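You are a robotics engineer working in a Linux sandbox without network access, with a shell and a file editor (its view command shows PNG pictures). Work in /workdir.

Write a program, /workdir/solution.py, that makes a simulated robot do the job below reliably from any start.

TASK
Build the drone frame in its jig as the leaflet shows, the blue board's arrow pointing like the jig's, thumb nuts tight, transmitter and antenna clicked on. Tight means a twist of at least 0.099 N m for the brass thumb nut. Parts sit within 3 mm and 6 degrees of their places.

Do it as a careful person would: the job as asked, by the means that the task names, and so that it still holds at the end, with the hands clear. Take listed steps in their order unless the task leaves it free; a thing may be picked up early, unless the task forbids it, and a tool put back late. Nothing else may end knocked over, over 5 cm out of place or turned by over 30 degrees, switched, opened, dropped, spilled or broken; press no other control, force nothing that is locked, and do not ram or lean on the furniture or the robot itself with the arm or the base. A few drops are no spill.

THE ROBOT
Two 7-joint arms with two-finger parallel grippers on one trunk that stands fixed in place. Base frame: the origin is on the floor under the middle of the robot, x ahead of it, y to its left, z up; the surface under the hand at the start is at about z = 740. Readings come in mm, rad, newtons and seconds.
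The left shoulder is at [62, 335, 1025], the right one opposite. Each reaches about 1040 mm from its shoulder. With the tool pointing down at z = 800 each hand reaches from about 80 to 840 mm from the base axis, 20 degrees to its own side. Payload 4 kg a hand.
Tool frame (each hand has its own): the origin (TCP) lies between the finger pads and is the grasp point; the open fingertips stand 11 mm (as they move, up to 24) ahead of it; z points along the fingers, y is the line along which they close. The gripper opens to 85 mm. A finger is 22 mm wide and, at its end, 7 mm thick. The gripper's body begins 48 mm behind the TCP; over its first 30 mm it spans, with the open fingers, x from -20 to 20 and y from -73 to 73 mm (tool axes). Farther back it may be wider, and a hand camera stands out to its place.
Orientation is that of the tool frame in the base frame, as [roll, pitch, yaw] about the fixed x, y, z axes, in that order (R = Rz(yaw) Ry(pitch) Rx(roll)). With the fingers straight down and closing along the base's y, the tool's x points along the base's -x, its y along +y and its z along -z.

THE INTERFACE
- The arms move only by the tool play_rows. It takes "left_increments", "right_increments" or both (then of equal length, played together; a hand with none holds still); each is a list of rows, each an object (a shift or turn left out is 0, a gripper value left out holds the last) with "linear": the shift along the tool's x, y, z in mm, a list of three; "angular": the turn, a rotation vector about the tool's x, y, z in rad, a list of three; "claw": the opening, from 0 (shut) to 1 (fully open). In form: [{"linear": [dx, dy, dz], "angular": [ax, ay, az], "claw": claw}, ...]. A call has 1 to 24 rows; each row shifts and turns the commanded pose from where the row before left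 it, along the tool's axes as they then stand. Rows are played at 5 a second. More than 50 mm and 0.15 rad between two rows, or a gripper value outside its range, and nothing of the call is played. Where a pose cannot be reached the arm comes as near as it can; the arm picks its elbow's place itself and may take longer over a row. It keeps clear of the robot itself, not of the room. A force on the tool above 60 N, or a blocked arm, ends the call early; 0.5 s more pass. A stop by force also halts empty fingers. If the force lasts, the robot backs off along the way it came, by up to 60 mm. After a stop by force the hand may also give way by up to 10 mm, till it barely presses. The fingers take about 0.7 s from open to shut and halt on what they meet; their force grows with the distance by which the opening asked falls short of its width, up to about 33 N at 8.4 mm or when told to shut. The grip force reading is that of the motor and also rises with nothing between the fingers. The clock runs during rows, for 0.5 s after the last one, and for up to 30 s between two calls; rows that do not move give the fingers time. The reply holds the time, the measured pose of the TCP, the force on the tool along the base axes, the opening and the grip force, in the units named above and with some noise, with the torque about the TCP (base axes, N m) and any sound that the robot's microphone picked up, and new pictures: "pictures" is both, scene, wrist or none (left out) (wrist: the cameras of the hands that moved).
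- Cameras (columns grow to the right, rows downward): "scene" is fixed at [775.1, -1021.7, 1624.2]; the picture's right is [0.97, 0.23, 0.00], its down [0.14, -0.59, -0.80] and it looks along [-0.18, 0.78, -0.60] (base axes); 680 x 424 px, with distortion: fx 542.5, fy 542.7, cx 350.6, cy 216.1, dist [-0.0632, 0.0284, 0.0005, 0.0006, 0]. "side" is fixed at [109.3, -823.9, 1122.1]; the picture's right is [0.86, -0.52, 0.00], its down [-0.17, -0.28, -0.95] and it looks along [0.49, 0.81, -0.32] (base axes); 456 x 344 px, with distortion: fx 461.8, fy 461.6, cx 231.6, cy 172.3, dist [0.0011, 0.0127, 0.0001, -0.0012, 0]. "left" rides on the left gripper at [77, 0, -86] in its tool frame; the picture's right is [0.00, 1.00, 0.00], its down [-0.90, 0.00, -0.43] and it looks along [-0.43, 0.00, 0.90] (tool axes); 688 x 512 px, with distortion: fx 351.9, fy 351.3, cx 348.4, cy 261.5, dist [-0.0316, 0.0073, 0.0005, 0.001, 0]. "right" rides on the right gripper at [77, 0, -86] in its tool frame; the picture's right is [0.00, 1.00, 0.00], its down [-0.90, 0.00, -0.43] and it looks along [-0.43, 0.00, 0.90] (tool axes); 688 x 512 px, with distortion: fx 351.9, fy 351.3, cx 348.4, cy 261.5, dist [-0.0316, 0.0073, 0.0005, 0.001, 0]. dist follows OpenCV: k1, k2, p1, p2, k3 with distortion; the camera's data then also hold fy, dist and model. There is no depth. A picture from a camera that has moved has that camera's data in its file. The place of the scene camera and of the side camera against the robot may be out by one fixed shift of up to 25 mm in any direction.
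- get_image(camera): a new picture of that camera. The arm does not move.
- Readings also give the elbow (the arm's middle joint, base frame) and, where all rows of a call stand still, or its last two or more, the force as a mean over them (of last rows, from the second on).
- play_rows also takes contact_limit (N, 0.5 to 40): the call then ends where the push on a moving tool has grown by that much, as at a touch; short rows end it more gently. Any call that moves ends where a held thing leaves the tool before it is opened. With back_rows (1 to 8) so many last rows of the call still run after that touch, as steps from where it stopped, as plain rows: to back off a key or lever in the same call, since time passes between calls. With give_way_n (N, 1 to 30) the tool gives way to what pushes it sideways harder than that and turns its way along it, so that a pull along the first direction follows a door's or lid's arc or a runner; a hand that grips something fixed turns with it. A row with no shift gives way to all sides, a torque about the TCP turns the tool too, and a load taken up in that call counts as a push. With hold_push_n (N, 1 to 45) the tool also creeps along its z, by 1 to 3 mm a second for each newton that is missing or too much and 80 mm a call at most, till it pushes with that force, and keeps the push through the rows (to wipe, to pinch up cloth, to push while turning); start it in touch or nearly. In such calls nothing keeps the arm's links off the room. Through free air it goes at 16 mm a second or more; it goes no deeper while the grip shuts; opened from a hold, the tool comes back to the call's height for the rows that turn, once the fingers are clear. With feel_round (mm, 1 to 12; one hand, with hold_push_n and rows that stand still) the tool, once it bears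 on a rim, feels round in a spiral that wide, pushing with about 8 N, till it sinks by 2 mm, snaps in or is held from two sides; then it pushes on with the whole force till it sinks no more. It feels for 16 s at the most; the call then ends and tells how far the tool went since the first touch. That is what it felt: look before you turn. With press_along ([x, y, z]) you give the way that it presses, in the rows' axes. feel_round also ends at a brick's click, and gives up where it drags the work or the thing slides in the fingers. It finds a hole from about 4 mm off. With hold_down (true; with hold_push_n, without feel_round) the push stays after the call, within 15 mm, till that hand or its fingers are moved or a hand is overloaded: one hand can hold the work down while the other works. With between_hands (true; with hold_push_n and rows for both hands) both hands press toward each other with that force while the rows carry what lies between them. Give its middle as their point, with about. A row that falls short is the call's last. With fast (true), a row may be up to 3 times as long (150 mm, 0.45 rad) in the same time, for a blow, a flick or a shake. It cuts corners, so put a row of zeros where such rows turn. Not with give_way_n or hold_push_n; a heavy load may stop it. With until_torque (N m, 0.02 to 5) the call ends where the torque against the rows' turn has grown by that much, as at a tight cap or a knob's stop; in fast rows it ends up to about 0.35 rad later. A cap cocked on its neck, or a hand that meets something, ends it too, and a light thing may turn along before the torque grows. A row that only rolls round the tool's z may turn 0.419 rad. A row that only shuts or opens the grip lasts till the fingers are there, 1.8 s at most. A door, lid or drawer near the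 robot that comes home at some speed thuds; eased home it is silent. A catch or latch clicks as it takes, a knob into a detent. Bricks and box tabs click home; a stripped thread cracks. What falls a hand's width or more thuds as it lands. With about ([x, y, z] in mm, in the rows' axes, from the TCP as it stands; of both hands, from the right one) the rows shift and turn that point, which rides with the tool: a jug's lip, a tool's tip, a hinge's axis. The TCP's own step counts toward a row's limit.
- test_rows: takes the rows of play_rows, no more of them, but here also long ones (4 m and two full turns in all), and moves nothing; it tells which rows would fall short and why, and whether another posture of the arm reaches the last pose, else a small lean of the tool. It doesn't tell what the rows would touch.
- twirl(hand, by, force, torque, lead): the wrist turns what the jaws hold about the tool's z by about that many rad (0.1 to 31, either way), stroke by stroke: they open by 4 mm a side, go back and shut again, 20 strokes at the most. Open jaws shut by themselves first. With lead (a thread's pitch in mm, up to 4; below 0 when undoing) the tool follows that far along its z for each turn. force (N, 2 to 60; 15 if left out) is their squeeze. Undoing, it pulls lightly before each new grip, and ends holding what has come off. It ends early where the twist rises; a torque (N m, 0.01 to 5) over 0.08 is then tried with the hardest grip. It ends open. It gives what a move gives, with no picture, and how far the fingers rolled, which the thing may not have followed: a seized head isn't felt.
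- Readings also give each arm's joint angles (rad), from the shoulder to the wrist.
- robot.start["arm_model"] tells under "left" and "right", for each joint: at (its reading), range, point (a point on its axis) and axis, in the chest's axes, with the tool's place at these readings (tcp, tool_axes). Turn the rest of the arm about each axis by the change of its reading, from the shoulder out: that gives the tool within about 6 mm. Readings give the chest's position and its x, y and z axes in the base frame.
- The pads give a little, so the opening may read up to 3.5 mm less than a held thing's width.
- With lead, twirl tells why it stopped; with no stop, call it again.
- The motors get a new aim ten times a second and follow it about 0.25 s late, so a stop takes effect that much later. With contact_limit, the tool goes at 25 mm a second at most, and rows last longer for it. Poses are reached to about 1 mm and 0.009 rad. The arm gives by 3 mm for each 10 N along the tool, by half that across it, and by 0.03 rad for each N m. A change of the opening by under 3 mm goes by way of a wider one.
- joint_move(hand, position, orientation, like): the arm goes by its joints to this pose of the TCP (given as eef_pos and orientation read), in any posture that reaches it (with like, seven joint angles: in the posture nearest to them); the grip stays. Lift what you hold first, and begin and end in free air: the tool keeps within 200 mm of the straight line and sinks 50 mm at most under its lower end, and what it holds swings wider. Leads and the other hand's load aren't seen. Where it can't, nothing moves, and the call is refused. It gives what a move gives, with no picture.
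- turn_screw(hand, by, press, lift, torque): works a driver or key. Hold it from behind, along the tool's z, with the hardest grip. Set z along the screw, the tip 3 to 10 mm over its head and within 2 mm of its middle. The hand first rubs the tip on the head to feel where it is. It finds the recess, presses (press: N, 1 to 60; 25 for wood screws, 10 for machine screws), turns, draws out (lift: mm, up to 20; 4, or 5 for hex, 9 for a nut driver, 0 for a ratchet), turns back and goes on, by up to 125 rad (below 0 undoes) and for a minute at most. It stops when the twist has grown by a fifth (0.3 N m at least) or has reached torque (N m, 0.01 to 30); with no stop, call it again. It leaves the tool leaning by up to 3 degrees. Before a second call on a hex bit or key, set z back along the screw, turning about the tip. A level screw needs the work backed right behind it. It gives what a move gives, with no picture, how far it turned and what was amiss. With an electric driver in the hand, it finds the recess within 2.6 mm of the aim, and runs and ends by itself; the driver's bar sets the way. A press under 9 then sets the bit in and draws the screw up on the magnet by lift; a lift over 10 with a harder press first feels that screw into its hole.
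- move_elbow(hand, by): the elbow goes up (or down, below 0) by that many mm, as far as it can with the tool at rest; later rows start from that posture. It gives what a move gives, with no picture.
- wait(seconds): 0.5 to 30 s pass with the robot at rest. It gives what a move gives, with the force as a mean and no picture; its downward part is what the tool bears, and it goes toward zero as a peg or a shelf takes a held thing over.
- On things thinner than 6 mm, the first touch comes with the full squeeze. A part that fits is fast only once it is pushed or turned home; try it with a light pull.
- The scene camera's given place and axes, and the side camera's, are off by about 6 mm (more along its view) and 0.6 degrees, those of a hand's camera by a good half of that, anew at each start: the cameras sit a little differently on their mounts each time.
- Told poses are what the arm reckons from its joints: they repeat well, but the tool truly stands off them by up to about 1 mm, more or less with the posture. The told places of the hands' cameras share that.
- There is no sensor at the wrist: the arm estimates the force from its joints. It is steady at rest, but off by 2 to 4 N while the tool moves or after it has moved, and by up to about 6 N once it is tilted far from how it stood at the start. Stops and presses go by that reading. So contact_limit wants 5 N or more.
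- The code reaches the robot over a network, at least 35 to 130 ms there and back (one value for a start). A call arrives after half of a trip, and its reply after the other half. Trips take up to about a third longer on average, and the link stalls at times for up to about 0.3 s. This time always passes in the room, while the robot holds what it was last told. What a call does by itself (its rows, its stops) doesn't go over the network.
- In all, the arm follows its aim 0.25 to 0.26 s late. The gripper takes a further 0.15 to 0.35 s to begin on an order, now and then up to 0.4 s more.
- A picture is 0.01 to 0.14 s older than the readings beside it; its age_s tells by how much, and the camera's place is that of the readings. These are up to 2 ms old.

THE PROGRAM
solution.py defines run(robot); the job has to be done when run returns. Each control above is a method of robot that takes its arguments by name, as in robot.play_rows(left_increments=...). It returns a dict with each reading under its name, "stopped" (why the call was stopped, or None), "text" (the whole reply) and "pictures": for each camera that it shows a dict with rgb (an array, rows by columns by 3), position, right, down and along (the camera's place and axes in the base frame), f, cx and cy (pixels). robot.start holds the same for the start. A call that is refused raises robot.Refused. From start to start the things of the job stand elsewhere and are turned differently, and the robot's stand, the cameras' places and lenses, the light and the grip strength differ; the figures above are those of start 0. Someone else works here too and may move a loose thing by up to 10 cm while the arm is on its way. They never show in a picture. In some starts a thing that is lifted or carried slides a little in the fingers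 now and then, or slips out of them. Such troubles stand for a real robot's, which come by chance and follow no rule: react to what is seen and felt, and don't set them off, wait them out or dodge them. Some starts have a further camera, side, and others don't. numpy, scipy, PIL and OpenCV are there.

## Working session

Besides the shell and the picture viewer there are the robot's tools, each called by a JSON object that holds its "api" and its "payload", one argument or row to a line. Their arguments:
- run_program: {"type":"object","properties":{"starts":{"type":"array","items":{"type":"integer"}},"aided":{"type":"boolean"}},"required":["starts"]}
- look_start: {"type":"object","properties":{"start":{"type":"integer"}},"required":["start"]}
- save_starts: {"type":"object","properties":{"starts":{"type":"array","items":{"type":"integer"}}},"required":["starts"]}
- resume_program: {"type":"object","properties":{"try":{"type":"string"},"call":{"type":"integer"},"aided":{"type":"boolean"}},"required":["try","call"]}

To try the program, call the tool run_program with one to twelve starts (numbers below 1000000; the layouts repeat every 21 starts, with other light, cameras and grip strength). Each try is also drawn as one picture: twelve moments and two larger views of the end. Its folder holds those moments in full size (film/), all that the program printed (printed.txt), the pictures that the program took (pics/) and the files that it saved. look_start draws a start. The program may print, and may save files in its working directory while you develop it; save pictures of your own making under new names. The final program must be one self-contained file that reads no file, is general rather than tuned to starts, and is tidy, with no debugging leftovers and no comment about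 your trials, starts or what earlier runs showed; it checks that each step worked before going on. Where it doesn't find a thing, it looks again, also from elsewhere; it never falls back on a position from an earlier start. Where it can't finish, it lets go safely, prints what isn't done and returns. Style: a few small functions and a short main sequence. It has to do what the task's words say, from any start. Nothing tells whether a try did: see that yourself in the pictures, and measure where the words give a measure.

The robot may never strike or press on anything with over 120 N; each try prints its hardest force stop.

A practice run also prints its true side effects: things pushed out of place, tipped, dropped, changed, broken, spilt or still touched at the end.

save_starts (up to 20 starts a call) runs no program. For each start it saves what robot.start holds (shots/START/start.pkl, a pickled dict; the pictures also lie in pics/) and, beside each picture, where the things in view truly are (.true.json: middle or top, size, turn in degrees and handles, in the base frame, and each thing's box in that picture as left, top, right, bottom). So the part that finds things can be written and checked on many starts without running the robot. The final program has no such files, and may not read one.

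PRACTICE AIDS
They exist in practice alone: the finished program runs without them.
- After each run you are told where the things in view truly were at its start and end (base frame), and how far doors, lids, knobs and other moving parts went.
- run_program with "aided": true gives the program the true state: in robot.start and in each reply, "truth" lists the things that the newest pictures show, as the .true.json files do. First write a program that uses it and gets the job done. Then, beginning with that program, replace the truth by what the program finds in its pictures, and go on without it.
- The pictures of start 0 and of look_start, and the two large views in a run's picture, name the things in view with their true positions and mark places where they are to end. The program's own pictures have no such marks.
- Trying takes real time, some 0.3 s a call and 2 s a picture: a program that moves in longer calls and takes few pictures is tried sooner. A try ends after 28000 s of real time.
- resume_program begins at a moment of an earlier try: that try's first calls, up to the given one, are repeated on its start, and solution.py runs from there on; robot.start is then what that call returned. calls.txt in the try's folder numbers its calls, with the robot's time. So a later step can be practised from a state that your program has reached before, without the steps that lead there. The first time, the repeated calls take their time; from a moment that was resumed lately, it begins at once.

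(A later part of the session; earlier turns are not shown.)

```bash
cd /workdir && cat src/a* src/b* src/c*
```

```text
"""Builds the drone frame in its jig, step by step as the leaflet shows.

Every part has a small solid model. Parts are found by their colours in the hand cameras' pictures and
located by fitting the model's edges. Poses are 4 x 4 matrices; lengths are in mm, angles in rad.
"""
import re
from collections import namedtuple
from contextlib import suppress
from functools import cache, cached_property
from itertools import product

import cv2
import numpy as np
from scipy.linalg import block_diag
from scipy.spatial.transform import Rotation

X, Y, Z = np.eye(3)
RANDOM = np.random.default_rng(0)


class Failed(Exception):
    """A step did not work."""


# ---------------------------------------------------------------- poses

def pose(position=(0, 0, 0), rotvec=(0, 0, 0)):
    out = np.eye(4)
    out[:3, :3] = cv2.Rodrigues(np.array(rotvec, float))[0]
    out[:3, 3] = position
    return out


def turn(rotvec):
    return pose(rotvec=rotvec)


def inverse(frame):
    out = np.eye(4)
    out[:3, :3] = frame[:3, :3].T
    out[:3, 3] = -frame[:3, 3] @ frame[:3, :3]
    return out


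def apply(frame, points):
    return np.asarray(points, float) @ frame[:3, :3].T + frame[:3, 3]


def nudged(frame, step):
    """The frame shifted by step[:3] and turned by step[3:] about its own origin."""
    out = turn(step[3:]) @ frame
    out[:3, 3] = frame[:3, 3] + step[:3]
    return out


def difference(goal, frame):
    """The step that nudges frame onto goal."""
    spin = Rotation.from_matrix(goal[:3, :3] @ frame[:3, :3].T).as_rotvec()
    return np.r_[goal[:3, 3] - frame[:3, 3], spin]


def norm(vectors):
    return np.sqrt(np.square(vectors).sum(-1))


def unit(vectors):
    return vectors / (norm(vectors)[..., None] + 1e-9)


def wrapped(angle):
    return (angle + np.pi) % (2 * np.pi) - np.pi


def swing(start, end):
    """The shortest turn from one direction to another."""
    return unit(np.cross(start, end)) * np.arccos(np.clip(start @ end, -1, 1))


def tilt(frame):
    return np.arccos(np.clip(frame[2, 2], -1, 1))


# ---------------------------------------------------------------- solid models

def block(paint, x, y, half_x, half_y, low, high, corner=0.0):
    return paint, (x, y, half_x, half_y, corner, low, high)


def rod(paint, x, y, radius, low, high):
    return block(paint, x, y, radius, radius, low, high, radius)


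def mirrored(solid, signs=((1, 1), (1, -1))):
    paint, (x, y, *rest) = solid
    return [(paint, (a * x, b * y, *rest)) for a, b in signs]


CORNERS = np.array([(1, 1), (-1, 1), (-1, -1), (1, -1)])


def fourfold(solid):
    return mirrored(solid, CORNERS)


def arrow(paint, y, z, tail, neck, tip, shaft, head):
    side = [(tail, shaft), (neck, shaft), (neck, head)]
    outline = [(x, -w) for x, w in side] + [(tip, 0)] + side[::-1]
    return paint, np.array([(x, y + w, z) for x, w in outline], float)


def spread(length, step, least=0):
    """Evenly spaced fractions of a length."""
    count = max(least, int(length / step + 0.63))
    return (np.arange(count) + 0.5) / max(count, 1)


def outline(solid, step):
    """Points round a solid's ground plan, and their outward normals."""
    x, y, half_x, half_y, corner = solid[:5]
    hubs = (x, y) + CORNERS * (half_x - corner, half_y - corner)
    points, normals = [], []
    for k in range(4):
        arc = (k + spread(corner * np.pi / 2, step, 3 * (corner > 1))) * np.pi / 2
        along = spread(norm(hubs[k] - hubs[k - 1]), step)[:, None]
        angles = np.r_[np.full(len(along), k * np.pi / 2), arc]
        normals.append(np.c_[np.cos(angles), np.sin(angles)])
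        centres = np.r_[hubs[k - 1] + along * (hubs[k] - hubs[k - 1]), np.tile(hubs[k], (len(arc), 1))]
        points.append(centres + corner * normals[-1])
    return np.vstack(points), np.vstack(normals)


def plan_distance(solids, x, y):
    """Signed distance from the solids' ground plans."""
    dx = np.abs(x - solids[:, 0]) - solids[:, 2] + solids[:, 4]
    dy = np.abs(y - solids[:, 1]) - solids[:, 3] + solids[:, 4]
    return np.hypot(np.maximum(dx, 0), np.maximum(dy, 0)) + np.minimum(np.maximum(dx, dy), 0) - solids[:, 4]


def distance(solids, points):
    """Signed distance of each point from the nearest solid."""
    flat = plan_distance(solids, points[:, :1], points[:, 1:2])
    up = np.maximum(solids[:, 5] - points[:, 2:], points[:, 2:] - solids[:, 6])
    return (np.hypot(np.maximum(flat, 0), np.maximum(up, 0)) + np.minimum(np.maximum(flat, up), 0)).min(1)


def hidden(solids, points, eye):
    """Tells for each point whether a solid lies between it and the eye."""
    rays = eye - points + 1e-9
    low = np.c_[solids[:, :2] - solids[:, 2:4], solids[:, 5]]
    high = np.c_[solids[:, :2] + solids[:, 2:4], solids[:, 6]]
    enter, leave = 0.0, 1.0
    for k in range(3):
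        a, b = ((side[:, k] - points[:, k, None]) / rays[:, k, None] for side in (low, high))
        enter, leave = np.maximum(enter, np.minimum(a, b)), np.minimum(leave, np.maximum(a, b))
    i, j = np.nonzero(enter < leave)
    start, ray = points[i, :2], rays[i, :2]
    nearest = ((solids[j, :2] - start) * ray).sum(1) / (ray * ray).sum(1)
    out = np.zeros(len(points), bool)
    for t in (np.clip(nearest, enter[i, j], leave[i, j]), (enter[i, j] + leave[i, j]) / 2):
        out[i[plan_distance(solids[j], *(start + t[:, None] * ray).T) < 0]] = True
    return out


class Shape:
    """A rigid thing made of upright rounded blocks, with holes and printed arrows. Only a share of its rims may be sharp."""

    def __init__(self, pieces, arrows=(), step=2.0, sharp=1.0):
        self.pieces, self.arrows, self.sharp = pieces, arrows, sharp
        self.solids = np.array([solid for paint, solid in pieces if paint != "hole"], float)
        rims = [self.rim(paint, solid, top, step) for paint, solid in pieces if paint for top in (1, 0)]
        self.rims = np.vstack([np.zeros((0, 10))] + rims + [self.printed(corners, step) for _, corners in arrows])
        self.flanks = np.array([(*(s[:2] + signs * (s[2:4] - s[4])), s[5] + f * (s[6] - s[5]), s[4], *signs)
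                                for s in (np.array(solid) for paint, solid in pieces if paint not in (None, "hole"))
                                for signs in CORNERS for f in spread(s[6] - s[5], step, 1)] * 2)
        self.skin = np.vstack([np.c_[ring, np.full(len(ring), z)] for s in self.solids
                               for ring in [outline(s, 5)[0]]
                               for z in np.linspace(s[5], s[6], 2 + int((s[6] - s[5]) / 5))])
        self.middle = (self.skin.min(0) + self.skin.max(0)) / 2
        self.radius = norm(self.skin - self.middle).max()
        self.flip = pose(2 * self.middle * Z, X * np.pi)

    @cached_property
    def patches(self):
        """Some points on each paint, and some on the upper edges."""
        found = {"edge": [self.rims[self.rims[:, 8] > 0, :3] + 0.15 * self.rims[self.rims[:, 8] > 0, 6:9]]}
        holes = np.array([solid for paint, solid in self.pieces if paint == "hole"]).reshape(-1, 7)
        for paint, solid in self.pieces:
            ring, normals = outline(solid, 2)
            plan = solid[:2] + RANDOM.uniform(-1, 1, (int(solid[2] * solid[3]), 2)) * solid[2:4]
            plan = plan[plan_distance(np.array([solid]), *plan.T) < -0.5]
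            points = np.vstack([np.c_[plan, np.full(len(plan), solid[6] + 0.15)]]
                               + [np.c_[ring + 0.1 * normals, np.full(len(ring), z)]
                                  for z in np.arange(solid[5] + 1.5, solid[6] - 1, 3)])
            points = points[(distance(self.solids, points) > 0) & (distance(self.solids, points + 4 * Z) > 0)
                            & (plan_distance(holes, points[:, :1], points[:, 1:2]) > 0.5).all(1)]
            for ink, corners in self.arrows:
                inked = np.array([cv2.pointPolygonTest(np.float32(corners[:, :2]), p[:2], False) > 0 for p in points])
                found.setdefault(ink, []).append(points[inked > 0])
                points = points[inked == 0]
            if paint not in (None, "hole"):
                found.setdefault(paint, []).append(points)
        if len(holes) and self.radius < 25:
            found["hole"] = [holes[:, [0, 1, 6]] + (*corner * 0.4, 0.15) for corner in CORNERS]
        return {paint: RANDOM.permutation(np.vstack(points))[:70 if paint == "edge" else 35]
                for paint, points in found.items()}

    def rim(self, paint, solid, top, step):
        """Rows of point, tangent, way out of the material and weight along an upper or lower edge."""
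        ring, normals = outline(solid, step)
        ones, up = np.ones(len(ring)), 2 * top - 1
        points = np.c_[ring, solid[5 + top] * ones]
        out = np.c_[-normals if paint == "hole" else normals, up * ones]
        weight = (2 if paint == "hole" else 1) * (1 if solid[5 + top] else 0.3)
        rows = np.c_[points, -normals[:, 1], normals[:, 0], 0 * ones, out, weight * ones]
        if paint == "hole":
            return rows
        rows[distance(self.solids, points + out * 0.1) < 0, 8] *= -1
        return rows[distance(self.solids, points + out * (0.1, 0.1, -0.1)) > 0]

    @staticmethod
    def printed(corners, step):
        return np.array([(*(a + f * (b - a)), *unit(b - a), *Z, 1) for a, b in zip(corners, np.roll(corners, 1, 0))
                         for f in spread(norm(b - a), step * 0.7)])

    def edges(self, eye):
        """The rims, and the upright outlines as they are seen from eye; those not there have no weight."""
        hubs, radius, signs = self.flanks[:, :3], self.flanks[:, 3], self.flanks[:, 4:]
        to_eye = eye[:2] - hubs[:, :2]
        side = np.repeat((1, -1), len(hubs) // 2)
        angle = np.arctan2(to_eye[:, 1], to_eye[:, 0]) + side * np.arccos(np.minimum(radius / norm(to_eye), 1))
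        out = np.c_[np.cos(angle), np.sin(angle), 0 * angle]
        steep = np.minimum(1.4 * norm(to_eye) / norm(eye - hubs), 1)
        weight = (out[:, :2] * signs >= 0).all(1) * (norm(to_eye) > radius + 5) * steep
        flanks = np.c_[hubs + radius[:, None] * out, np.tile(Z, (len(hubs), 1)), out, weight]
        return np.vstack([self.rims, flanks])


# ---------------------------------------------------------------- the kit

TABLE = 740.0
BED = 24.0
STUD = np.array([42.0, 21.0])
PIN = 15.25
ENDS = ((1, 1), (-1, 1))


def motor_arm(paint):
    return Shape([block("grey", 34, 0, 54, 6.29, 0, 5, 2), rod("hole", 0, 0, 2.1, 0, 5), rod("hole", -15, 0, 1.7, 0, 5),
                  rod("metal", 88.1, 0, 14.9, 0, 5), rod(paint, 88.1, 0, 13.85, 8.2, 20.7),
                  rod("orange", 88.1, 0, 11.8, 20.7, 20.8), rod("metal", 88.1, 0, 2.5, 20.8, 34),
                  block("black", 47, 0, 27, 2.95, 5, 5.9),
                  block("black", 28.05, 0, 4.1, 6.43, 0, 5.9), block("black", 58.1, 0, 4.1, 6.43, 0, 5.9)])


SHAPES = {
    "jig": Shape([block("white", 0, 0, 124.77, 112.28, 0, 9.2, 10.5), block("grey", 0, 0, 68, 17.82, 9.2, 23.8),
                  *mirrored(block("grey", 76.2, 0, 9.1, 33.2, 9.2, 23.8), ENDS),
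                  *mirrored(block("grey", 83.2, 0, 2.77, 33.9, 9.2, 28.2), ENDS),
                  *mirrored(block("grey", 86.05, 0, 0.15, 34.13, 9.2, 29.9), ENDS),
                  *fourfold(block("grey", 76.2, 31.7, 9.1, 2.2, 9.2, 28.2)),
                  *fourfold(block("grey", 76.55, 33.98, 9.45, 0.15, 9.2, 29.9)),
                  *fourfold(rod("grey", 98.57, 88.41, 10.8, 9.2, 26.8))],
                 [arrow("orange", -85, 9.2, -29.9, 3.1, 29.8, 7.1, 20.2),
                  arrow("orange", 0, 9.2, 91.1, 107.6, 120.8, 3.5, 10.2)], step=3),
    "finger pads": Shape([*mirrored(block("black", -0.8, 46.75, 9.8, 4.15, -24, 10.65)),
                          *mirrored(block(None, 0, 58, 7.5, 8, -30, 5)), *mirrored(block(None, 0, 56, 14, 15, -60, -22))],
                         step=1),
    "leaflet": Shape([block(None, 0, 150, 211, 150, -9, 0), block(None, 0, 150, 175, 150, -120, 0),
                      block("red", -164, 137, 9, 7, 0, 0.1), block("brass", -133, 84, 7, 7, 0, 0.1),
                      block("teal", 21, 61, 8, 5, 0, 0.1), block("teal", 143, 46, 8, 5, 0, 0.1)]),
    "bottom plate": Shape([block("black", 0, 0, 80.1, 29, 0, 3, 6), *fourfold(rod("metal", *STUD, 2, 3, 49.6)),
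                           *fourfold(rod("metal", 32.36, 9.51, 1.35, 3, 6.8))]),
    "orange arm": motor_arm("orange"),
    "silver arm": motor_arm("metal"),
    "middle plate": Shape([block("grey", 0, 0, 79.1, 28.1, 0, 2, 5.4), *fourfold(rod("hole", *STUD, 2.1, 0, 2)),
                           *fourfold(rod("brass", PIN, PIN, 1.95, 2, 21.2)),
                           *mirrored(rod("faint", -66, 10, 1.44, 2, 8.1))]),
    "transmitter": Shape([block("metal", 0, 0, 13.1, 14.1, 0, 10, 2.45), rod("brass", -5, 0, 2.5, 10, 15.5),
                          *mirrored(rod("hole", 0, 10, 1.7, 0, 10))], step=1.5),
    "red board": Shape([block("red", 0, 0, 20.6, 20.6, 0, 6.5, 4.35), *fourfold(rod("hole", PIN, PIN, 2.05, 0, 6.5))]),
    "blue board": Shape([block("blue", 0, 0, 19.46, 19.46, 3.1, 5, 3), block("metal", -16, 0, 3.54, 4.27, 5, 7),
                         *fourfold(rod("white", PIN, PIN, 3.8, 0, 7.5)), *fourfold(rod("hole", PIN, PIN, 2.2, 0, 7.5)),
                         *mirrored(block("white", 0, 16.5, 9, 3, 3.1, 7.7))],
                        [arrow("white", 0, 5.1, -6.24, 5.87, 16.08, 2.77, 7.74)]),
    "spacer": Shape([rod("purple", 0, 0, 5.45, 0, 30), rod("hole", 0, 0, 2.17, 0, 30)], step=1.2),
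    "camera": Shape([*mirrored(rod("orange", 0, 21, 8.4, 0, 18)), *mirrored(rod("hole", 0, 21, 5.93, 0, 18)),
                     *mirrored(block("orange", 15, 13.55, 8.86, 2.83, 0, 18)), block("black", 13, 0, 8.9, 10.75, 0.5, 19),
                     block(None, 27.5, 0, 5, 6.5, 3.5, 16.5)], step=1.5),
    "top plate": Shape([block("grey", 0, 0, 52.1, 28.1, 0, 2, 5.4), block("teal", 0, 0, 26.07, 18.15, 2, 3, 0.5),
                        *fourfold(rod("hole", *STUD, 2.1, 0, 2))]),
    "nut": Shape([rod("brass", 0, 0, 7.75, 3.3, 10.5), rod("brass", 0, 0, 5.7, 0, 3.3), rod("hole", 0, 0, 2.2, 0, 10.5)],
                 step=1.2),
    "antenna": Shape([rod("brass", 0, 0, 5.9, 0, 12.8), rod("black", 0, 0, 1.86, 12.8, 44),
                      rod("red", 0, 0, 7.9, 44, 56.3)], step=1.5, sharp=0.7),
}
# How many ways round a part fits its seat.
WAYS = {"bottom plate": 2, "top plate": 2, "red board": 4, "spacer": 16, "nut": 16, "antenna": 16}


def ways_round(kind, seat):
    return [seat @ turn(Z * yaw) for yaw in np.linspace(0, 2 * np.pi, WAYS.get(kind, 1), endpoint=False)]


def fingertip(gap):
    """How far the fingertips stand ahead of the TCP."""
    return np.sqrt(57.5 ** 2 - (gap / 2 - 5.7) ** 2) - 32.9


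@cache
def gripper(gap, whole=True):
    """The hand in the tool frame, or just as much of it as its own camera sees."""
    tip, inner = fingertip(gap), gap / 2
    pieces = [piece for half_x, near, far, low, high in (
        (11, inner, inner + 7.3, tip - 37.5, tip), (7.5, inner + 7, inner + 13, tip - 22, tip - 6.5),
        (8, inner + 7, inner + 17, tip - 38, tip - 22),
        (14, inner + 1, inner + 23, tip - 44, tip - 37), (15, inner + 3, inner + 32, tip - 56, tip - 44),
        (20, inner + 4, min(inner + 42, 73), -60, tip - 52), (20, 0, 60, -100, -48))
        for piece in mirrored(block(None, 0, (near + far) / 2, half_x, (far - near) / 2, low, high))]
    body = [rod(None, 0, 0, 45, -260, -100), block(None, 68, 0, 31, 22, -165, -82), block(None, -43, 0, 12, 20, -120, -82)]
    return Shape(pieces + body * whole)


# ---------------------------------------------------------------- measuring

class Guess:
    """A pose, with what was known of it before the newest pictures."""

    def __init__(self, place, shift, spin):
        self.expect(shift, spin, place)

    def expect(self, shift, spin, place=None, axes=np.eye(3)):
        """Takes the pose as known to within that shift along, and that spin about, the given axes."""
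        self.pose = self.expected = self.pose if place is None else place
        self.doubt = np.kron(np.eye(2), axes) * np.r_[np.ones(3) * shift, np.ones(3) * spin]


class Thing(Guess):
    """A thing of some kind. Once it is built in, its seat is its pose in the jig."""

    def __init__(self, kind, place, shift=10.0, spin=0.2):
        super().__init__(place, shift, spin)
        self.kind, self.shape, self.seat, self.tried = kind, SHAPES[kind], None, []

    @property
    def middle(self):
        return apply(self.pose, self.shape.middle)

    @property
    def skin(self):
        return apply(self.pose, self.shape.skin)

    def near(self, things, room=40):
        middle, room = self.middle, room + self.shape.radius
        return [other for other in things if other is not self and norm(other.middle - middle) < other.shape.radius + room]


def camera_pose(picture):
    axes = np.transpose([picture[name] for name in ("right", "down", "along")])
    return pose(picture["position"], Rotation.from_matrix(axes).as_rotvec())


HUES = {"orange": (18, 11, 0.62), "brass": (45, 11, 0.42), "red": (356, 12, 0.55), "purple": (277, 22, 0.3),
        "blue": (220, 18, 0.48), "teal": (170, 20, 0.3), "wood": (29, 10, 0.25)}
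PAINTS = [*HUES, "black", "metal", "grey", "white", "hole", "edge", "faint"]


def paint_maps(rgb, lab):
    """Takes colours in which the table is (1, 1, 1)."""
    def over(values, limit, width):
        return np.clip((values - limit) / width + 0.5, 0, 1)

    hue, saturation, value = cv2.split(cv2.cvtColor(rgb, cv2.COLOR_RGB2HSV))
    maps = [over(-np.abs((hue - middle + 180) % 360 - 180), -half, 6) * over(saturation, least, 0.16)
            * over(value, 0.22, 0.1) for middle, half, least in HUES.values()]
    plain, filled = over(-saturation, -0.3, 0.16), cv2.morphologyEx(value, cv2.MORPH_CLOSE, np.ones((13, 13)))
    slope = np.hypot(*(norm(cv2.Sobel(lab, cv2.CV_32F, *order)) for order in ((1, 0), (0, 1))))
    fine, coarse = (cv2.GaussianBlur(lab[..., 0], (0, 0), blur) for blur in (0.7, 2.5))
    contrast = np.sqrt(cv2.GaussianBlur((fine - coarse) ** 2, (0, 0), 2))
    maps += [over(-value, -0.58, 0.3) * over(-saturation * value, -0.14, 0.1), plain, plain * over(value, 0.55, 0.3),
             plain * over(value, 1.05, 0.5), over(1 - value / (filled + 0.01), 0.15, 0.3),
             cv2.GaussianBlur(over(slope, 20, 24), (0, 0), 1.2), over(contrast, 1.2, 1.6)]
    return np.uint8(100 * np.stack(maps, -1))


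class View:
    """A hand camera's picture without its distortion."""

    def __init__(self, hand, picture):
        self.hand, self.fingers = hand, gripper(round(hand.gap), False)
        self.tool = camera_pose(picture) @ inverse(hand.mount)
        self.tool[:3, 3] = hand.tool[:3, 3]
        self.error = Guess(pose(), 0.05, 0.0003)
        self.focal, self.centre = np.array([picture["f"], picture["fy"]]), np.array([picture["cx"], picture["cy"]])
        lens = np.r_[np.c_[np.diag(self.focal), self.centre], [Z]]
        self.size = np.array(picture["rgb"].shape[1::-1])
        grid = cv2.initUndistortRectifyMap(lens, np.array(picture["dist"], float), None, lens, self.size, cv2.CV_32FC1)
        self.rgb = cv2.remap(picture["rgb"], *grid, cv2.INTER_CUBIC)
        self.lab = cv2.GaussianBlur(cv2.cvtColor(self.rgb / np.float32(255), cv2.COLOR_RGB2Lab), (0, 0), 0.6)

    @cached_property
    def paints(self):
        """How much each pixel looks like each paint, from 0 to 100; the fingers' own pixels tell nothing."""
        maps = paint_maps(cv2.GaussianBlur(self.rgb / np.float32(self.hand.grey), (0, 0), 0.7), self.lab)
        coarse = np.stack(np.meshgrid(*(np.arange(1.5, side, 4) for side in self.size)), -1)
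        back = inverse(self.tool)
        covered = hidden(self.fingers.solids, apply(back, self.spot(coarse.reshape(-1, 2), 0)),
                         apply(back, self.camera[:3, 3]))
        covered = cv2.dilate(np.uint8(covered).reshape(coarse.shape[:2]), np.ones((3, 3)))
        covered[[0, -1]] = covered[:, [0, -1]] = 1
        maps[cv2.resize(covered, self.size, interpolation=cv2.INTER_NEAREST) > 0] = 25
        return maps

    def paint_at(self, points, paint):
        pixels = (self.pixels(points) + 0.5).astype(int)
        index = np.ravel_multi_index((pixels[..., 1], pixels[..., 0]), self.size[::-1], "clip")
        return self.paints.take(index * len(PAINTS) + PAINTS.index(paint)) / 100

    @property
    def camera(self):
        return self.tool @ self.hand.mount @ self.hand.mounting.pose @ self.error.pose

    def pixels(self, points):
        camera = self.camera
        local = camera[:3, :3].T @ (points.reshape(-1, 3).T - camera[:3, 3:])
        pixels = local[:2] / np.maximum(local[2], 1) * self.focal[:, None] + self.centre[:, None]
        return pixels.T.reshape(*points.shape[:-1], 2)

    def spot(self, pixels, height):
        """Where the rays through these pixels reach that height."""
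        eye, pixels = self.camera[:3, 3], np.atleast_2d(pixels)
        rays = apply(self.camera, np.c_[(pixels - self.centre) / self.focal, np.ones(len(pixels))]) - eye
        return eye + rays * (height - eye[2]) / np.minimum(rays[:, 2:], -1e-3)

    def sees(self, points, things=()):
        eye = self.camera[:3, 3]
        seen, rays = (np.abs(self.pixels(points) - self.size / 2) < self.size / 2 - 8).all(1), unit(points - eye)
        for place, shape in [(self.tool, self.fingers)] + [(thing.pose, thing.shape) for thing in things]:
            middle = apply(place, shape.middle) - eye
            near = seen & ((rays @ middle) ** 2 > middle @ middle - shape.radius ** 2)
            if near.any():
                back = inverse(place)
                seen[near] = ~hidden(shape.solids, apply(back, points[near]), apply(back, eye))
        return seen

    def edges(self, thing, others, reach):
        """The thing's visible edge points and, across each, the offset and clearness of the nearest edge seen."""
        rows = thing.shape.edges(apply(inverse(thing.pose), self.camera[:3, 3]))
        rows = rows[rows[:, 9] > 0]
        rows = rows[self.sees(apply(thing.pose, rows[:, :3] + 0.15 * rows[:, 6:9]), [thing, *others])]
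        points = apply(thing.pose, rows[:, :3])
        pixels = self.pixels(points)
        along = unit(self.pixels(apply(thing.pose, rows[:, :3] + 0.1 * rows[:, 3:6])) - pixels)
        across = along[:, ::-1] * (1, -1)
        steps = np.arange(-reach - 1.5, reach + 1.6, 0.5)
        lines = pixels[:, None] + steps[:, None] * across[:, None]
        profile = sum(sample(self.lab, lines + k * along[:, None]) for k in (-1, 0, 1)) / 3
        slope = norm(profile[:, 2:] - profile[:, :-2])
        before, here, after, steps = slope[:, :-2], slope[:, 1:-1], slope[:, 2:], steps[2:-2]
        merit = (here >= before) * (here > after) * np.sqrt(here) * np.exp(-1.4 * (steps / reach) ** 2)
        best = np.arange(len(rows)), merit.argmax(1)
        bend = np.minimum(before[best] - 2 * here[best] + after[best], -1e-6)
        offset = steps[best[1]] + np.clip((before[best] - after[best]) / bend, -1, 1) / 4
        return points, across, rows[:, 9], offset, (merit[best] > 0) * np.clip(here[best] / 4 - 0.2, 0, 1)

    def levers(self, points, across):
        """How the points move across their edges in the picture when they move in the room."""
        camera = self.camera
        local = apply(inverse(camera), points)
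        flat = across * self.focal / local[:, 2:]
        return np.c_[flat, -(flat * local[:, :2]).sum(1) / local[:, 2]] @ camera[:3, :3].T


def sample(image, pixels):
    if not pixels.size:
        return np.zeros(pixels.shape[:2] + image.shape[2:])
    return cv2.remap(image, pixels.astype(np.float32, order="C"), None, cv2.INTER_CUBIC, borderMode=cv2.BORDER_REPLICATE)


def fit(body, views, others=(), reaches=(8, 5, 3, 2, 2)):
    """Moves a body of things as one, and the cameras as far as they are in doubt, until its edges lie on those seen."""
    guesses = [body[0], *(view.error for view in views), *dict.fromkeys(view.hand.mounting for view in views)]
    slots = dict(zip(guesses, np.arange(6 * len(guesses)).reshape(-1, 6)))
    neighbours = {thing: thing.near(others) for thing in body}
    trust = block_diag(*(np.linalg.inv(guess.doubt @ guess.doubt.T) for guess in guesses))
    for reach in reaches:
        normal, pull = trust.copy(), trust @ np.concatenate([difference(g.expected, g.pose) for g in guesses])
        for view, thing in product(views, body):
            points, across, weight, offset, clearness = view.edges(thing, neighbours[thing], reach)
            levers, camera = view.levers(points, across), view.camera
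            by_camera = -np.c_[levers @ camera[:3, :3], np.cross(points - camera[:3, 3], levers) @ camera[:3, :3]]
            rows = np.c_[levers, np.cross(points - body[0].pose[:3, 3], levers), by_camera, by_camera]
            weight = weight * clearness / (1 + (4 * offset / reach) ** 2)
            index = np.r_[slots[body[0]], slots[view.error], slots[view.hand.mounting]]
            normal[np.ix_(index, index)] += rows.T @ (rows * weight[:, None])
            pull[index] += rows.T @ (weight * offset)
        step, back = np.linalg.solve(normal, pull), inverse(body[0].pose)
        for guess in guesses:
            guess.pose = nudged(guess.pose, step[slots[guess]])
        for thing in body[1:]:
            thing.pose = body[0].pose @ back @ thing.pose


def agreement(thing, views, others=()):
    """The share of the thing's visible edges that the pictures bear out."""
    found = [view.edges(thing, thing.near(others), 4)[2:] for view in views]
    weight, offset, clearness = np.hstack(found)
    return (weight * np.minimum(2 * clearness, 1) * np.exp(-offset ** 2 / 1.5)).sum() / (thing.shape.sharp * weight.sum() + 5)
```

```bash
cd /workdir && cat src/d* src/e*
```

```text
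# ---------------------------------------------------------------- finding

def table_colour(views):
    colours = np.vstack([view.rgb[:300:6, ::6].reshape(-1, 3) for view in views]).astype(float)
    plain = (np.ptp(colours, axis=1) < 0.3 * colours.max(1)) & (colours.max(1) > 0.6 * np.median(colours))
    return np.median(colours[plain], axis=0)


def table_edge(views, side):
    """How far to that side the table reaches."""
    for y in range(300, 700, 10):
        strip = np.array([(x, side * y, TABLE) for x in range(330, 1000, 10)])
        if (np.max([view.paint_at(strip, "grey") for view in views], 0) > 0.6).mean() < 0.1:
            break
    return y


# For each kind: the paint that gives it away, and the least and greatest half width of a patch of it.
MARKS = {"jig": ("orange", 7, 17), "spacer": ("purple", 2.5, 9), "top plate": ("teal", 4, 24), "red board": ("red", 9, 30),
         "blue board": ("blue", 2.5, 24), "antenna": ("red", 4, 13), "nut": ("brass", 3, 12),
         "camera": ("orange", 3, 14), "orange arm": ("orange", 8, 20), "silver arm": ("orange", 1.2, 16),
         "middle plate": ("brass", 0.8, 4.5), "transmitter": ("brass", 0.8, 5), "bottom plate": ("black", 11, 45)}


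def seeds(kind, view, known):
    """Spots where a thing of this kind may show its telling paint."""
    paint, thinnest, thickest = MARKS[kind]
    mask = cv2.morphologyEx(np.uint8(view.paints[..., PAINTS.index(paint)] > 35), cv2.MORPH_CLOSE, np.ones((7, 7)))
    depth = cv2.distanceTransform(mask, cv2.DIST_L2, 3)
    smooth = cv2.GaussianBlur(depth, (0, 0), 2)
    rows, columns = np.nonzero((smooth == cv2.dilate(smooth, np.ones((17, 17)))) & (depth > 0))
    spots = view.spot(np.c_[columns, rows], TABLE + 4 + SHAPES[kind].patches[paint][:, 2].mean())
    widths = depth[rows, columns] * apply(inverse(view.camera), spots)[:, 2] / view.focal[0]
    on_table = (spots[:, 0] > 250) & (spots[:, 0] < 1080) & (np.abs(spots[:, 1]) < view.hand.edge + 10)
    spots = spots[(widths > thinnest) & (widths < thickest) & on_table]
    return spots[view.sees(spots, [thing for thing in known if thing.kind not in ("jig", "top plate")])]


def resemblance(shape, places, views):
    """For each pose, how well the pictures show the shape's paints and edges there."""
    shares = []
    for paint, points in shape.patches.items():
        points = points @ places[:, :3, :3].transpose(0, 2, 1) + places[:, None, :3, 3]
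        shares += [np.mean([view.paint_at(points, paint).mean(1) for view in views], 0)] * (1 + (paint == "edge"))
    return np.exp(np.log(np.add(shares, 0.05)).mean(0))


def shaken(shape, places, spread):
    count = len(places)
    size = spread * RANDOM.uniform(0.2, 1.3, (count, 1)) * np.where(RANDOM.random((count, 1)) < 0.5, 1, (1, 1, 0, 0, 0, 1))
    step = RANDOM.normal(size=(count, 6)) * size
    out = places.copy()
    out[:, :3, :3] = Rotation.from_rotvec(step[:, 3:] / shape.radius).as_matrix() @ places[:, :3, :3]
    out[:, :3, 3] += step[:, :3] + (places[:, :3, :3] - out[:, :3, :3]) @ shape.middle
    return out


def lowest(shape, places):
    return places[..., 2, 3] + (places[..., 2, :3] @ shape.skin[::3].T).min(-1)


def search(kind, eye, spot, floors, views, count=1000, chains=8, brood=20):
    """The pose at which a thing that shows its telling paint on the ray from eye to spot fits the pictures best."""
    shape, marks = SHAPES[kind], SHAPES[kind].patches[MARKS[kind][0]]
    leans = np.repeat([0, 0, 0, 0, 0.1, 0.25] + ([0.8, np.pi / 2] if shape.radius < 38 else [0.2, 0.3]), count // chains)
    angles = np.c_[RANDOM.uniform(-np.pi, np.pi, count), leans, RANDOM.uniform(-np.pi, np.pi, count)]
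    places = np.tile(pose(), (count, 1, 1))
    places[:, :3, :3] = Rotation.from_euler("zxz", angles).as_matrix()
    heights = TABLE + RANDOM.choice(floors, count) - lowest(shape, places)
    marks = np.einsum("nij,nj->ni", places[:, :3, :3], RANDOM.choice(marks, count))
    places[:, :3, 3] = eye + np.outer(heights + marks[:, 2] - eye[2], spot - eye) / (spot - eye)[2] - marks
    for spread in np.geomspace(2 + shape.radius / 8, 0.7, 14):
        scores = resemblance(shape, places, views) * (lowest(shape, places) > TABLE - 6) * (places[:, 2, 2] + 12) / 13
        scores = scores.reshape(chains, -1)
        best = places.reshape(chains, -1, 4, 4)[np.arange(chains), scores.argmax(1)]
        if scores.max() < 0.3 - spread / 100:
            break
        places = shaken(shape, np.repeat(best, brood, 0), spread)
        places[::brood] = best
    return best[scores.max(1).argmax()], scores.max()


def likeness(thing, views, others=()):
    """From 0 to 1: how well the pictures show this thing at its pose, as far as nothing hides it."""
    shares = []
    for paint, points in thing.shape.patches.items():
        points = apply(thing.pose, points)
        seen = np.concatenate([view.paint_at(points[view.sees(points, [thing, *thing.near(others)])], paint)
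                               for view in views])
        shares.append((seen.sum() + 1) / (len(seen) + 2))
    return agreement(thing, views, others) * np.exp(np.log(shares).mean())


def refit(thing, views, others=()):
    """Fits a thing from its expected pose, and from the likeliest of many within its doubt. Tells its likeness."""
    places = np.array([nudged(thing.expected, thing.doubt @ step) for step in RANDOM.normal(size=(600, 6))])
    results = []
    for thing.pose in [thing.expected, *places[resemblance(thing.shape, places, views).argsort()[-2:]]]:
        fit([thing], views, others, (7, 5, 3, 2, 2))
        strain = norm(np.linalg.solve(thing.doubt, difference(thing.pose, thing.expected)))
        results.append((likeness(thing, views, others) - strain / 100, thing.pose))
    score, thing.pose = max(results, key=lambda result: result[0])
    return score


def oriented(thing, views, others=()):
    """Of the poses that look nearly alike, the one that fits best."""
    flips = [turn(Z * np.pi * k / 2) for k in np.arange(4 / WAYS.get(thing.kind, 1))] + [thing.shape.flip]
    rivals = [Thing(thing.kind, thing.pose @ flip, 8, 3 / thing.shape.radius) for flip in flips]
    return max((rival for rival in rivals if tilt(rival.pose) < 2), key=lambda rival: likeness(rival, views, others))


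def detect(kind, count, views, known):
    """Up to so many things of this kind that the pictures show, besides the known things."""
    found, tried = [], []
    for eye, spot in [(view.camera[:3, 3], spot) for view in views for spot in seeds(kind, view, known)]:
        sure = distinct([thing for score, thing in found if score > 0.55], known)
        if len(sure) >= count:
            break
        if any(norm(spot - other) < 3 + 2 * MARKS[kind][1] for other in tried) or clearance(spot[None], sure)[0] < 2:
            continue
        tried.append(spot)
        near = sorted((view for view in views if view.sees(spot[None])[0]),
                      key=lambda view: norm(view.camera[:3, 3] - spot) + 200 * (view.hand.shoulder[1] * spot[1] < 0))
        floors = [0, 0, 9, 11, BED] + [thing.seat[2, 3] + thing.shape.solids[0, 6] for thing in known if
                                       thing.seat is not None and norm(thing.middle - spot) < thing.shape.radius + 50]
        place, rough = search(kind, eye, spot, floors, near[:3])
        if rough > 0.35:
            thing = oriented(Thing(kind, place), near[:3], known)
            fit([thing], near[:4], known, (8, 6, 4, 3, 2, 2))
            thing = oriented(thing, near[:3], known)
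            credit = (thing.pose[2, 2] + 4) / 5 * (1 if len(near) > 1 else 0.7)
            found.append((credit * likeness(thing, near[:4], known), thing))
            trace("candidate", thing, rough, found[-1][0], len(near))
    return distinct([thing for score, thing in sorted(found, key=lambda pair: -pair[0]) if score > 0.25], known)[:count]


def distinct(things, known):
    """Those of the things that rest on something and don't stick in a known or an earlier one."""
    kept = []
    for thing in things:
        skin = thing.skin
        room, height = clearance(skin, [*known, *kept]), skin[:, 2].min() - TABLE
        if height > -8 and (height < 45 or room.min() < 5) and (room < -0.7).mean() < 0.4 \
                and all(norm(thing.middle - other.middle) > 0.6 * thing.shape.radius
                        for other in [*known, *kept] if abs(other.shape.radius - thing.shape.radius) < 1):
            kept.append(thing)
    return kept


def find_leaflet(jig, views):
    places = np.array([jig.pose @ pose((x, y, 0), Z * yaw) @ turn(X * np.pi / 3)
                       for x, y, yaw in product(range(-200, 201, 7), range(125, 260, 5), np.linspace(-0.14, 0.14, 9))])
    views = [view for view in views if view.sees(apply(jig.pose, [(0, 230, 60)]))[0]]
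    return Thing("leaflet", places[resemblance(SHAPES["leaflet"], places, views).argmax()])


def clearance(points, things):
    """Each point's distance from the nearest of the things."""
    return np.min([np.full(len(points), 99.0)] + [distance(thing.shape.solids, apply(inverse(thing.pose), points))
                   for thing in things if norm(points - thing.middle).min() < thing.shape.radius + 30], axis=0)


# ---------------------------------------------------------------- moving

DOWN = turn(X * np.pi)
CRUISE = TABLE + 130
WRIST, REACH = 309.5, 724.0


def upright(position, yaw, lean=(0, 0, 0)):
    """A tool pose with the fingers down and the camera on the side that yaw points to, then leaned."""
    return pose(position, lean) @ turn(Z * yaw) @ DOWN


def attitude(tool):
    """The position, yaw and lean that make this tool pose."""
    lean = swing(-Z, tool[:3, 2])
    level = turn(-lean) @ tool
    return np.r_[tool[:3, 3], np.arctan2(level[1, 0], level[0, 0]), lean]


def raised(frame, by):
    return pose(Z * by) @ frame


class Hand:
    """One arm. Its aim is the pose it was last told, tool the pose it reads, hold the held part's pose in the tool."""

    def __init__(self, robot, side):
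        self.robot, self.side, self.heard = robot, side, ""
        self.held = self.hold = self.source = None
        self.note(robot.start)
        model = robot.start["arm_model"][side]
        self.shoulder = np.add(robot.start["chest position"], model["point"][1])
        self.sense = np.sign(model["axis"][6][2])
        self.aim, self.claw, self.fence, self.posture, self.stuck = self.tool, 1.0, 720.0, self.joints, False
        self.mount = inverse(self.tool) @ camera_pose(robot.start["pictures"][side])
        self.mounting = Guess(pose(), 1e-4, 1e-6)
        self.rest = upright((500, 1.5 * self.shoulder[1], TABLE + 200), 0)

    def note(self, reply):
        position, angles, self.gap, self.force, self.joints = (np.array(reply[f"{self.side}_{name}"])[()] for name in (
            "eef_pos", "orientation", "finger_gap", "wrist_force", "joint angles"))
        self.tool = pose(position, Rotation.from_euler("xyz", angles).as_rotvec())
        self.reply, self.heard = reply, self.heard + str(reply.get("heard", ""))
        if self.held:
            self.held.pose = self.tool @ self.hold

    def call(self, control, **arguments):
        self.note(getattr(self.robot, control)(hand=self.side, **arguments))
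        trace("play", self, control, arguments)
        self.aim, self.claw = self.tool, min(self.gap / 85, 1.0) if control == "twirl" else self.claw

    def play(self, poses, **options):
        """Goes through the poses, one a row. Tells whether nothing stopped it."""
        for first in range(0, len(poses), 24):
            rows = []
            for goal in poses[first:first + 24]:
                step, self.aim = difference(inverse(self.aim) @ goal, pose()), goal
                rows.append({"linear": step[:3].round(4).tolist(), "angular": step[3:].round(6).tolist(),
                             "claw": self.claw})
            self.note(self.robot.play_rows(**{f"{self.side}_increments": rows}, **options))
            trace("play", self, len(rows), options)
            if self.held and (self.gap < 85 * self.claw + 0.8 or "left the tool" in str(self.reply["stopped"])):
                part, self.held, self.aim = self.held, None, self.tool
                raise Failed(f"the {part.kind} slipped out of the fingers")
            if self.reply["stopped"] or norm(difference(self.aim, self.tool) * (1, 1, 1, 200, 200, 200)) > 15:
                self.aim, self.stuck = self.tool, not self.reply["stopped"] and not options
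                return False
        return True

    def line(self, goal, stride=45.0):
        step = difference(goal, self.aim)
        count = int(max(norm(step[:3]) / stride, norm(step[3:]) / 0.14)) + 1
        return [nudged(self.aim, step * (k + 1) / count) for k in range(count)]

    def move(self, goal, within=None):
        """Goes straight to the goal through free air; if asked, corrects until it is that near."""
        for _ in range(8 if within else 1):
            if not self.play(self.line(goal)):
                raise Failed(f"the {self.side} arm was stopped")
            self.aim = nudged(self.aim, difference(self.tool, self.aim) * np.repeat((0.55, 0.2), 3))
            if norm(difference(goal, self.tool)[:2]) < (within or 0):
                break

    def lower(self, by, limit=6, stride=2.0):
        """Goes down by so much, or until it touches. Tells how far it fell short."""
        goal, bottom = raised(self.aim, -by), self.tool[2, 3] - by
        self.play(self.line(goal, max(stride, abs(by) / 22)) + [goal], contact_limit=limit)
        return self.tool[2, 3] - bottom

    def feel_in(self, push, width):
        """Rubs the held part round on what it rests on, until it sinks."""
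        self.play([self.aim] * 2, hold_push_n=push, feel_round=width, press_along=(-self.aim[2, :3]).tolist())
        self.aim = self.tool

    def azimuth(self, point):
        return np.arctan2(point[1] - self.shoulder[1], point[0] - self.shoulder[0])

    def wrist(self, tools):
        return tools[..., :3, 3] - WRIST * tools[..., :3, 2] - self.shoulder

    def strain(self, tools):
        """How awkward these tool poses are for the arm; 99 or more where it cannot take them."""
        wrist, (x, y, z) = self.wrist(tools), np.moveaxis(tools[..., :3, :3], -1, 0)
        outward = unit(wrist * (1, 1, 0))
        side, lean = np.cross(Z, outward), np.arccos(np.clip(-z[..., 2], -1, 1))
        roll = np.abs(np.arctan2((x * side).sum(-1), -(y * side).sum(-1)))
        cramped = np.maximum(380 - norm(wrist[..., :2]), 0) / 100
        return (lean ** 2 + np.abs((z * side).sum(-1)) + np.maximum(-(z * outward).sum(-1), 0) + (roll / 2.8) ** 4
                + (1 + lean) * cramped ** 2 + 99 * ((norm(wrist) > REACH) | (norm(wrist) < 245) | (lean > 1.1) | (roll > 2.7)))

    def drawn_in(self, tool):
        """The pose, pulled toward the shoulder if it is out of reach."""
        wrist = self.wrist(tool)
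        return pose(-unit(wrist * (1, 1, 0)) * max(norm(wrist) - REACH - 4, 0)) @ tool

    def travel(self, goal):
        """Goes up, over and down to the goal, this side of the fence, turning the way that the wrist can."""
        if abs(self.joints[2]) > 0.75:
            self.call("move_elbow", by=150)
        start, end = attitude(self.aim), attitude(goal)
        roll = self.sense * self.joints[6] - self.azimuth(end) + self.azimuth(start)
        end[3] = start[3] + wrapped(roll + end[3] - start[3]) - roll
        stops = np.array([start] * 3 + [end] * 3)
        stops[1:5, 2] = max(start[2], end[2])
        if norm(end[:2] - start[:2]) > 110 or norm(end[3:] - start[3:]) > 0.3:
            hang = self.tool[2, 3] - self.held.skin[:, 2].min() if self.held else 0
            stops[1:5, 2] = max(stops[1, 2], CRUISE, CRUISE + hang - 38)
            stops[2:4, 0] = np.minimum(stops[2:4, 0], self.fence)
        poses = []
        for a, b in zip(stops, stops[1:]):
            spin = abs(b[3] - a[3]) + norm(b[4:] - a[4:])
            count = int(np.ceil(max(norm(b[:3] - a[:3]) / (28 if self.held else 45), spin / 0.145)))
            poses += [self.drawn_in(upright(p[:3], p[3], p[4:])) for p in np.linspace(a, b, count + 1)[1:]]
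        if not self.play(poses):
            raise Failed(f"the {self.side} arm does not get there")
        self.aim = nudged(self.aim, difference(self.tool, self.aim) * np.repeat((0.7, 0.4), 3))

    def retreat(self):
        """Loosens the fingers and rises; an arm that has run into its limits takes its first posture again."""
        if self.claw * 85 < self.gap - 1 or self.gap < 4:
            self.open(self.gap + 9)
        if self.aim[2, 3] < CRUISE - 1:
            self.play(self.line(raised(self.aim, CRUISE - self.aim[2, 3])))
        if self.stuck:
            self.stuck = False
            self.call("joint_move", position=self.rest[:3, 3].tolist(), orientation=[np.pi, 0, 0],
                      like=[*self.posture[:6].tolist(), 0])

    def park(self):
        if norm(difference(self.rest, self.tool)) > 30:
            self.travel(self.rest)

    def open(self, gap, wait=True):
        self.claw, self.held = float(np.clip(gap / 85, 0, 1)), None
        self.play([self.aim] * 2 * wait)

    def look(self):
        self.play([self.aim])
        picture = self.robot.get_image(camera=self.side)["pictures"][self.side]
        trace("picture", self, picture)
        return View(self, picture)

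    def look_at(self, point, away, yaw=0.0):
        """Takes a picture of a point from that far, leaning outward as much as the reach demands."""
        for lean in np.arange(0, 1, 0.1):
            tool = upright((0, 0, 0), yaw, lean * unit(np.cross(point - self.shoulder, Z)))
            tool = pose(point - apply(tool, self.mount[:3, 3] + away * unit(Z - 0.2 * X))) @ tool
            if norm(self.wrist(tool)) < REACH - 30 and tool[0, 3] < self.fence + 0.5 * (tool[2, 3] - CRUISE - 40):
                break
        self.travel(raised(tool, max(CRUISE - tool[2, 3], 0)))
        return self.look()
```

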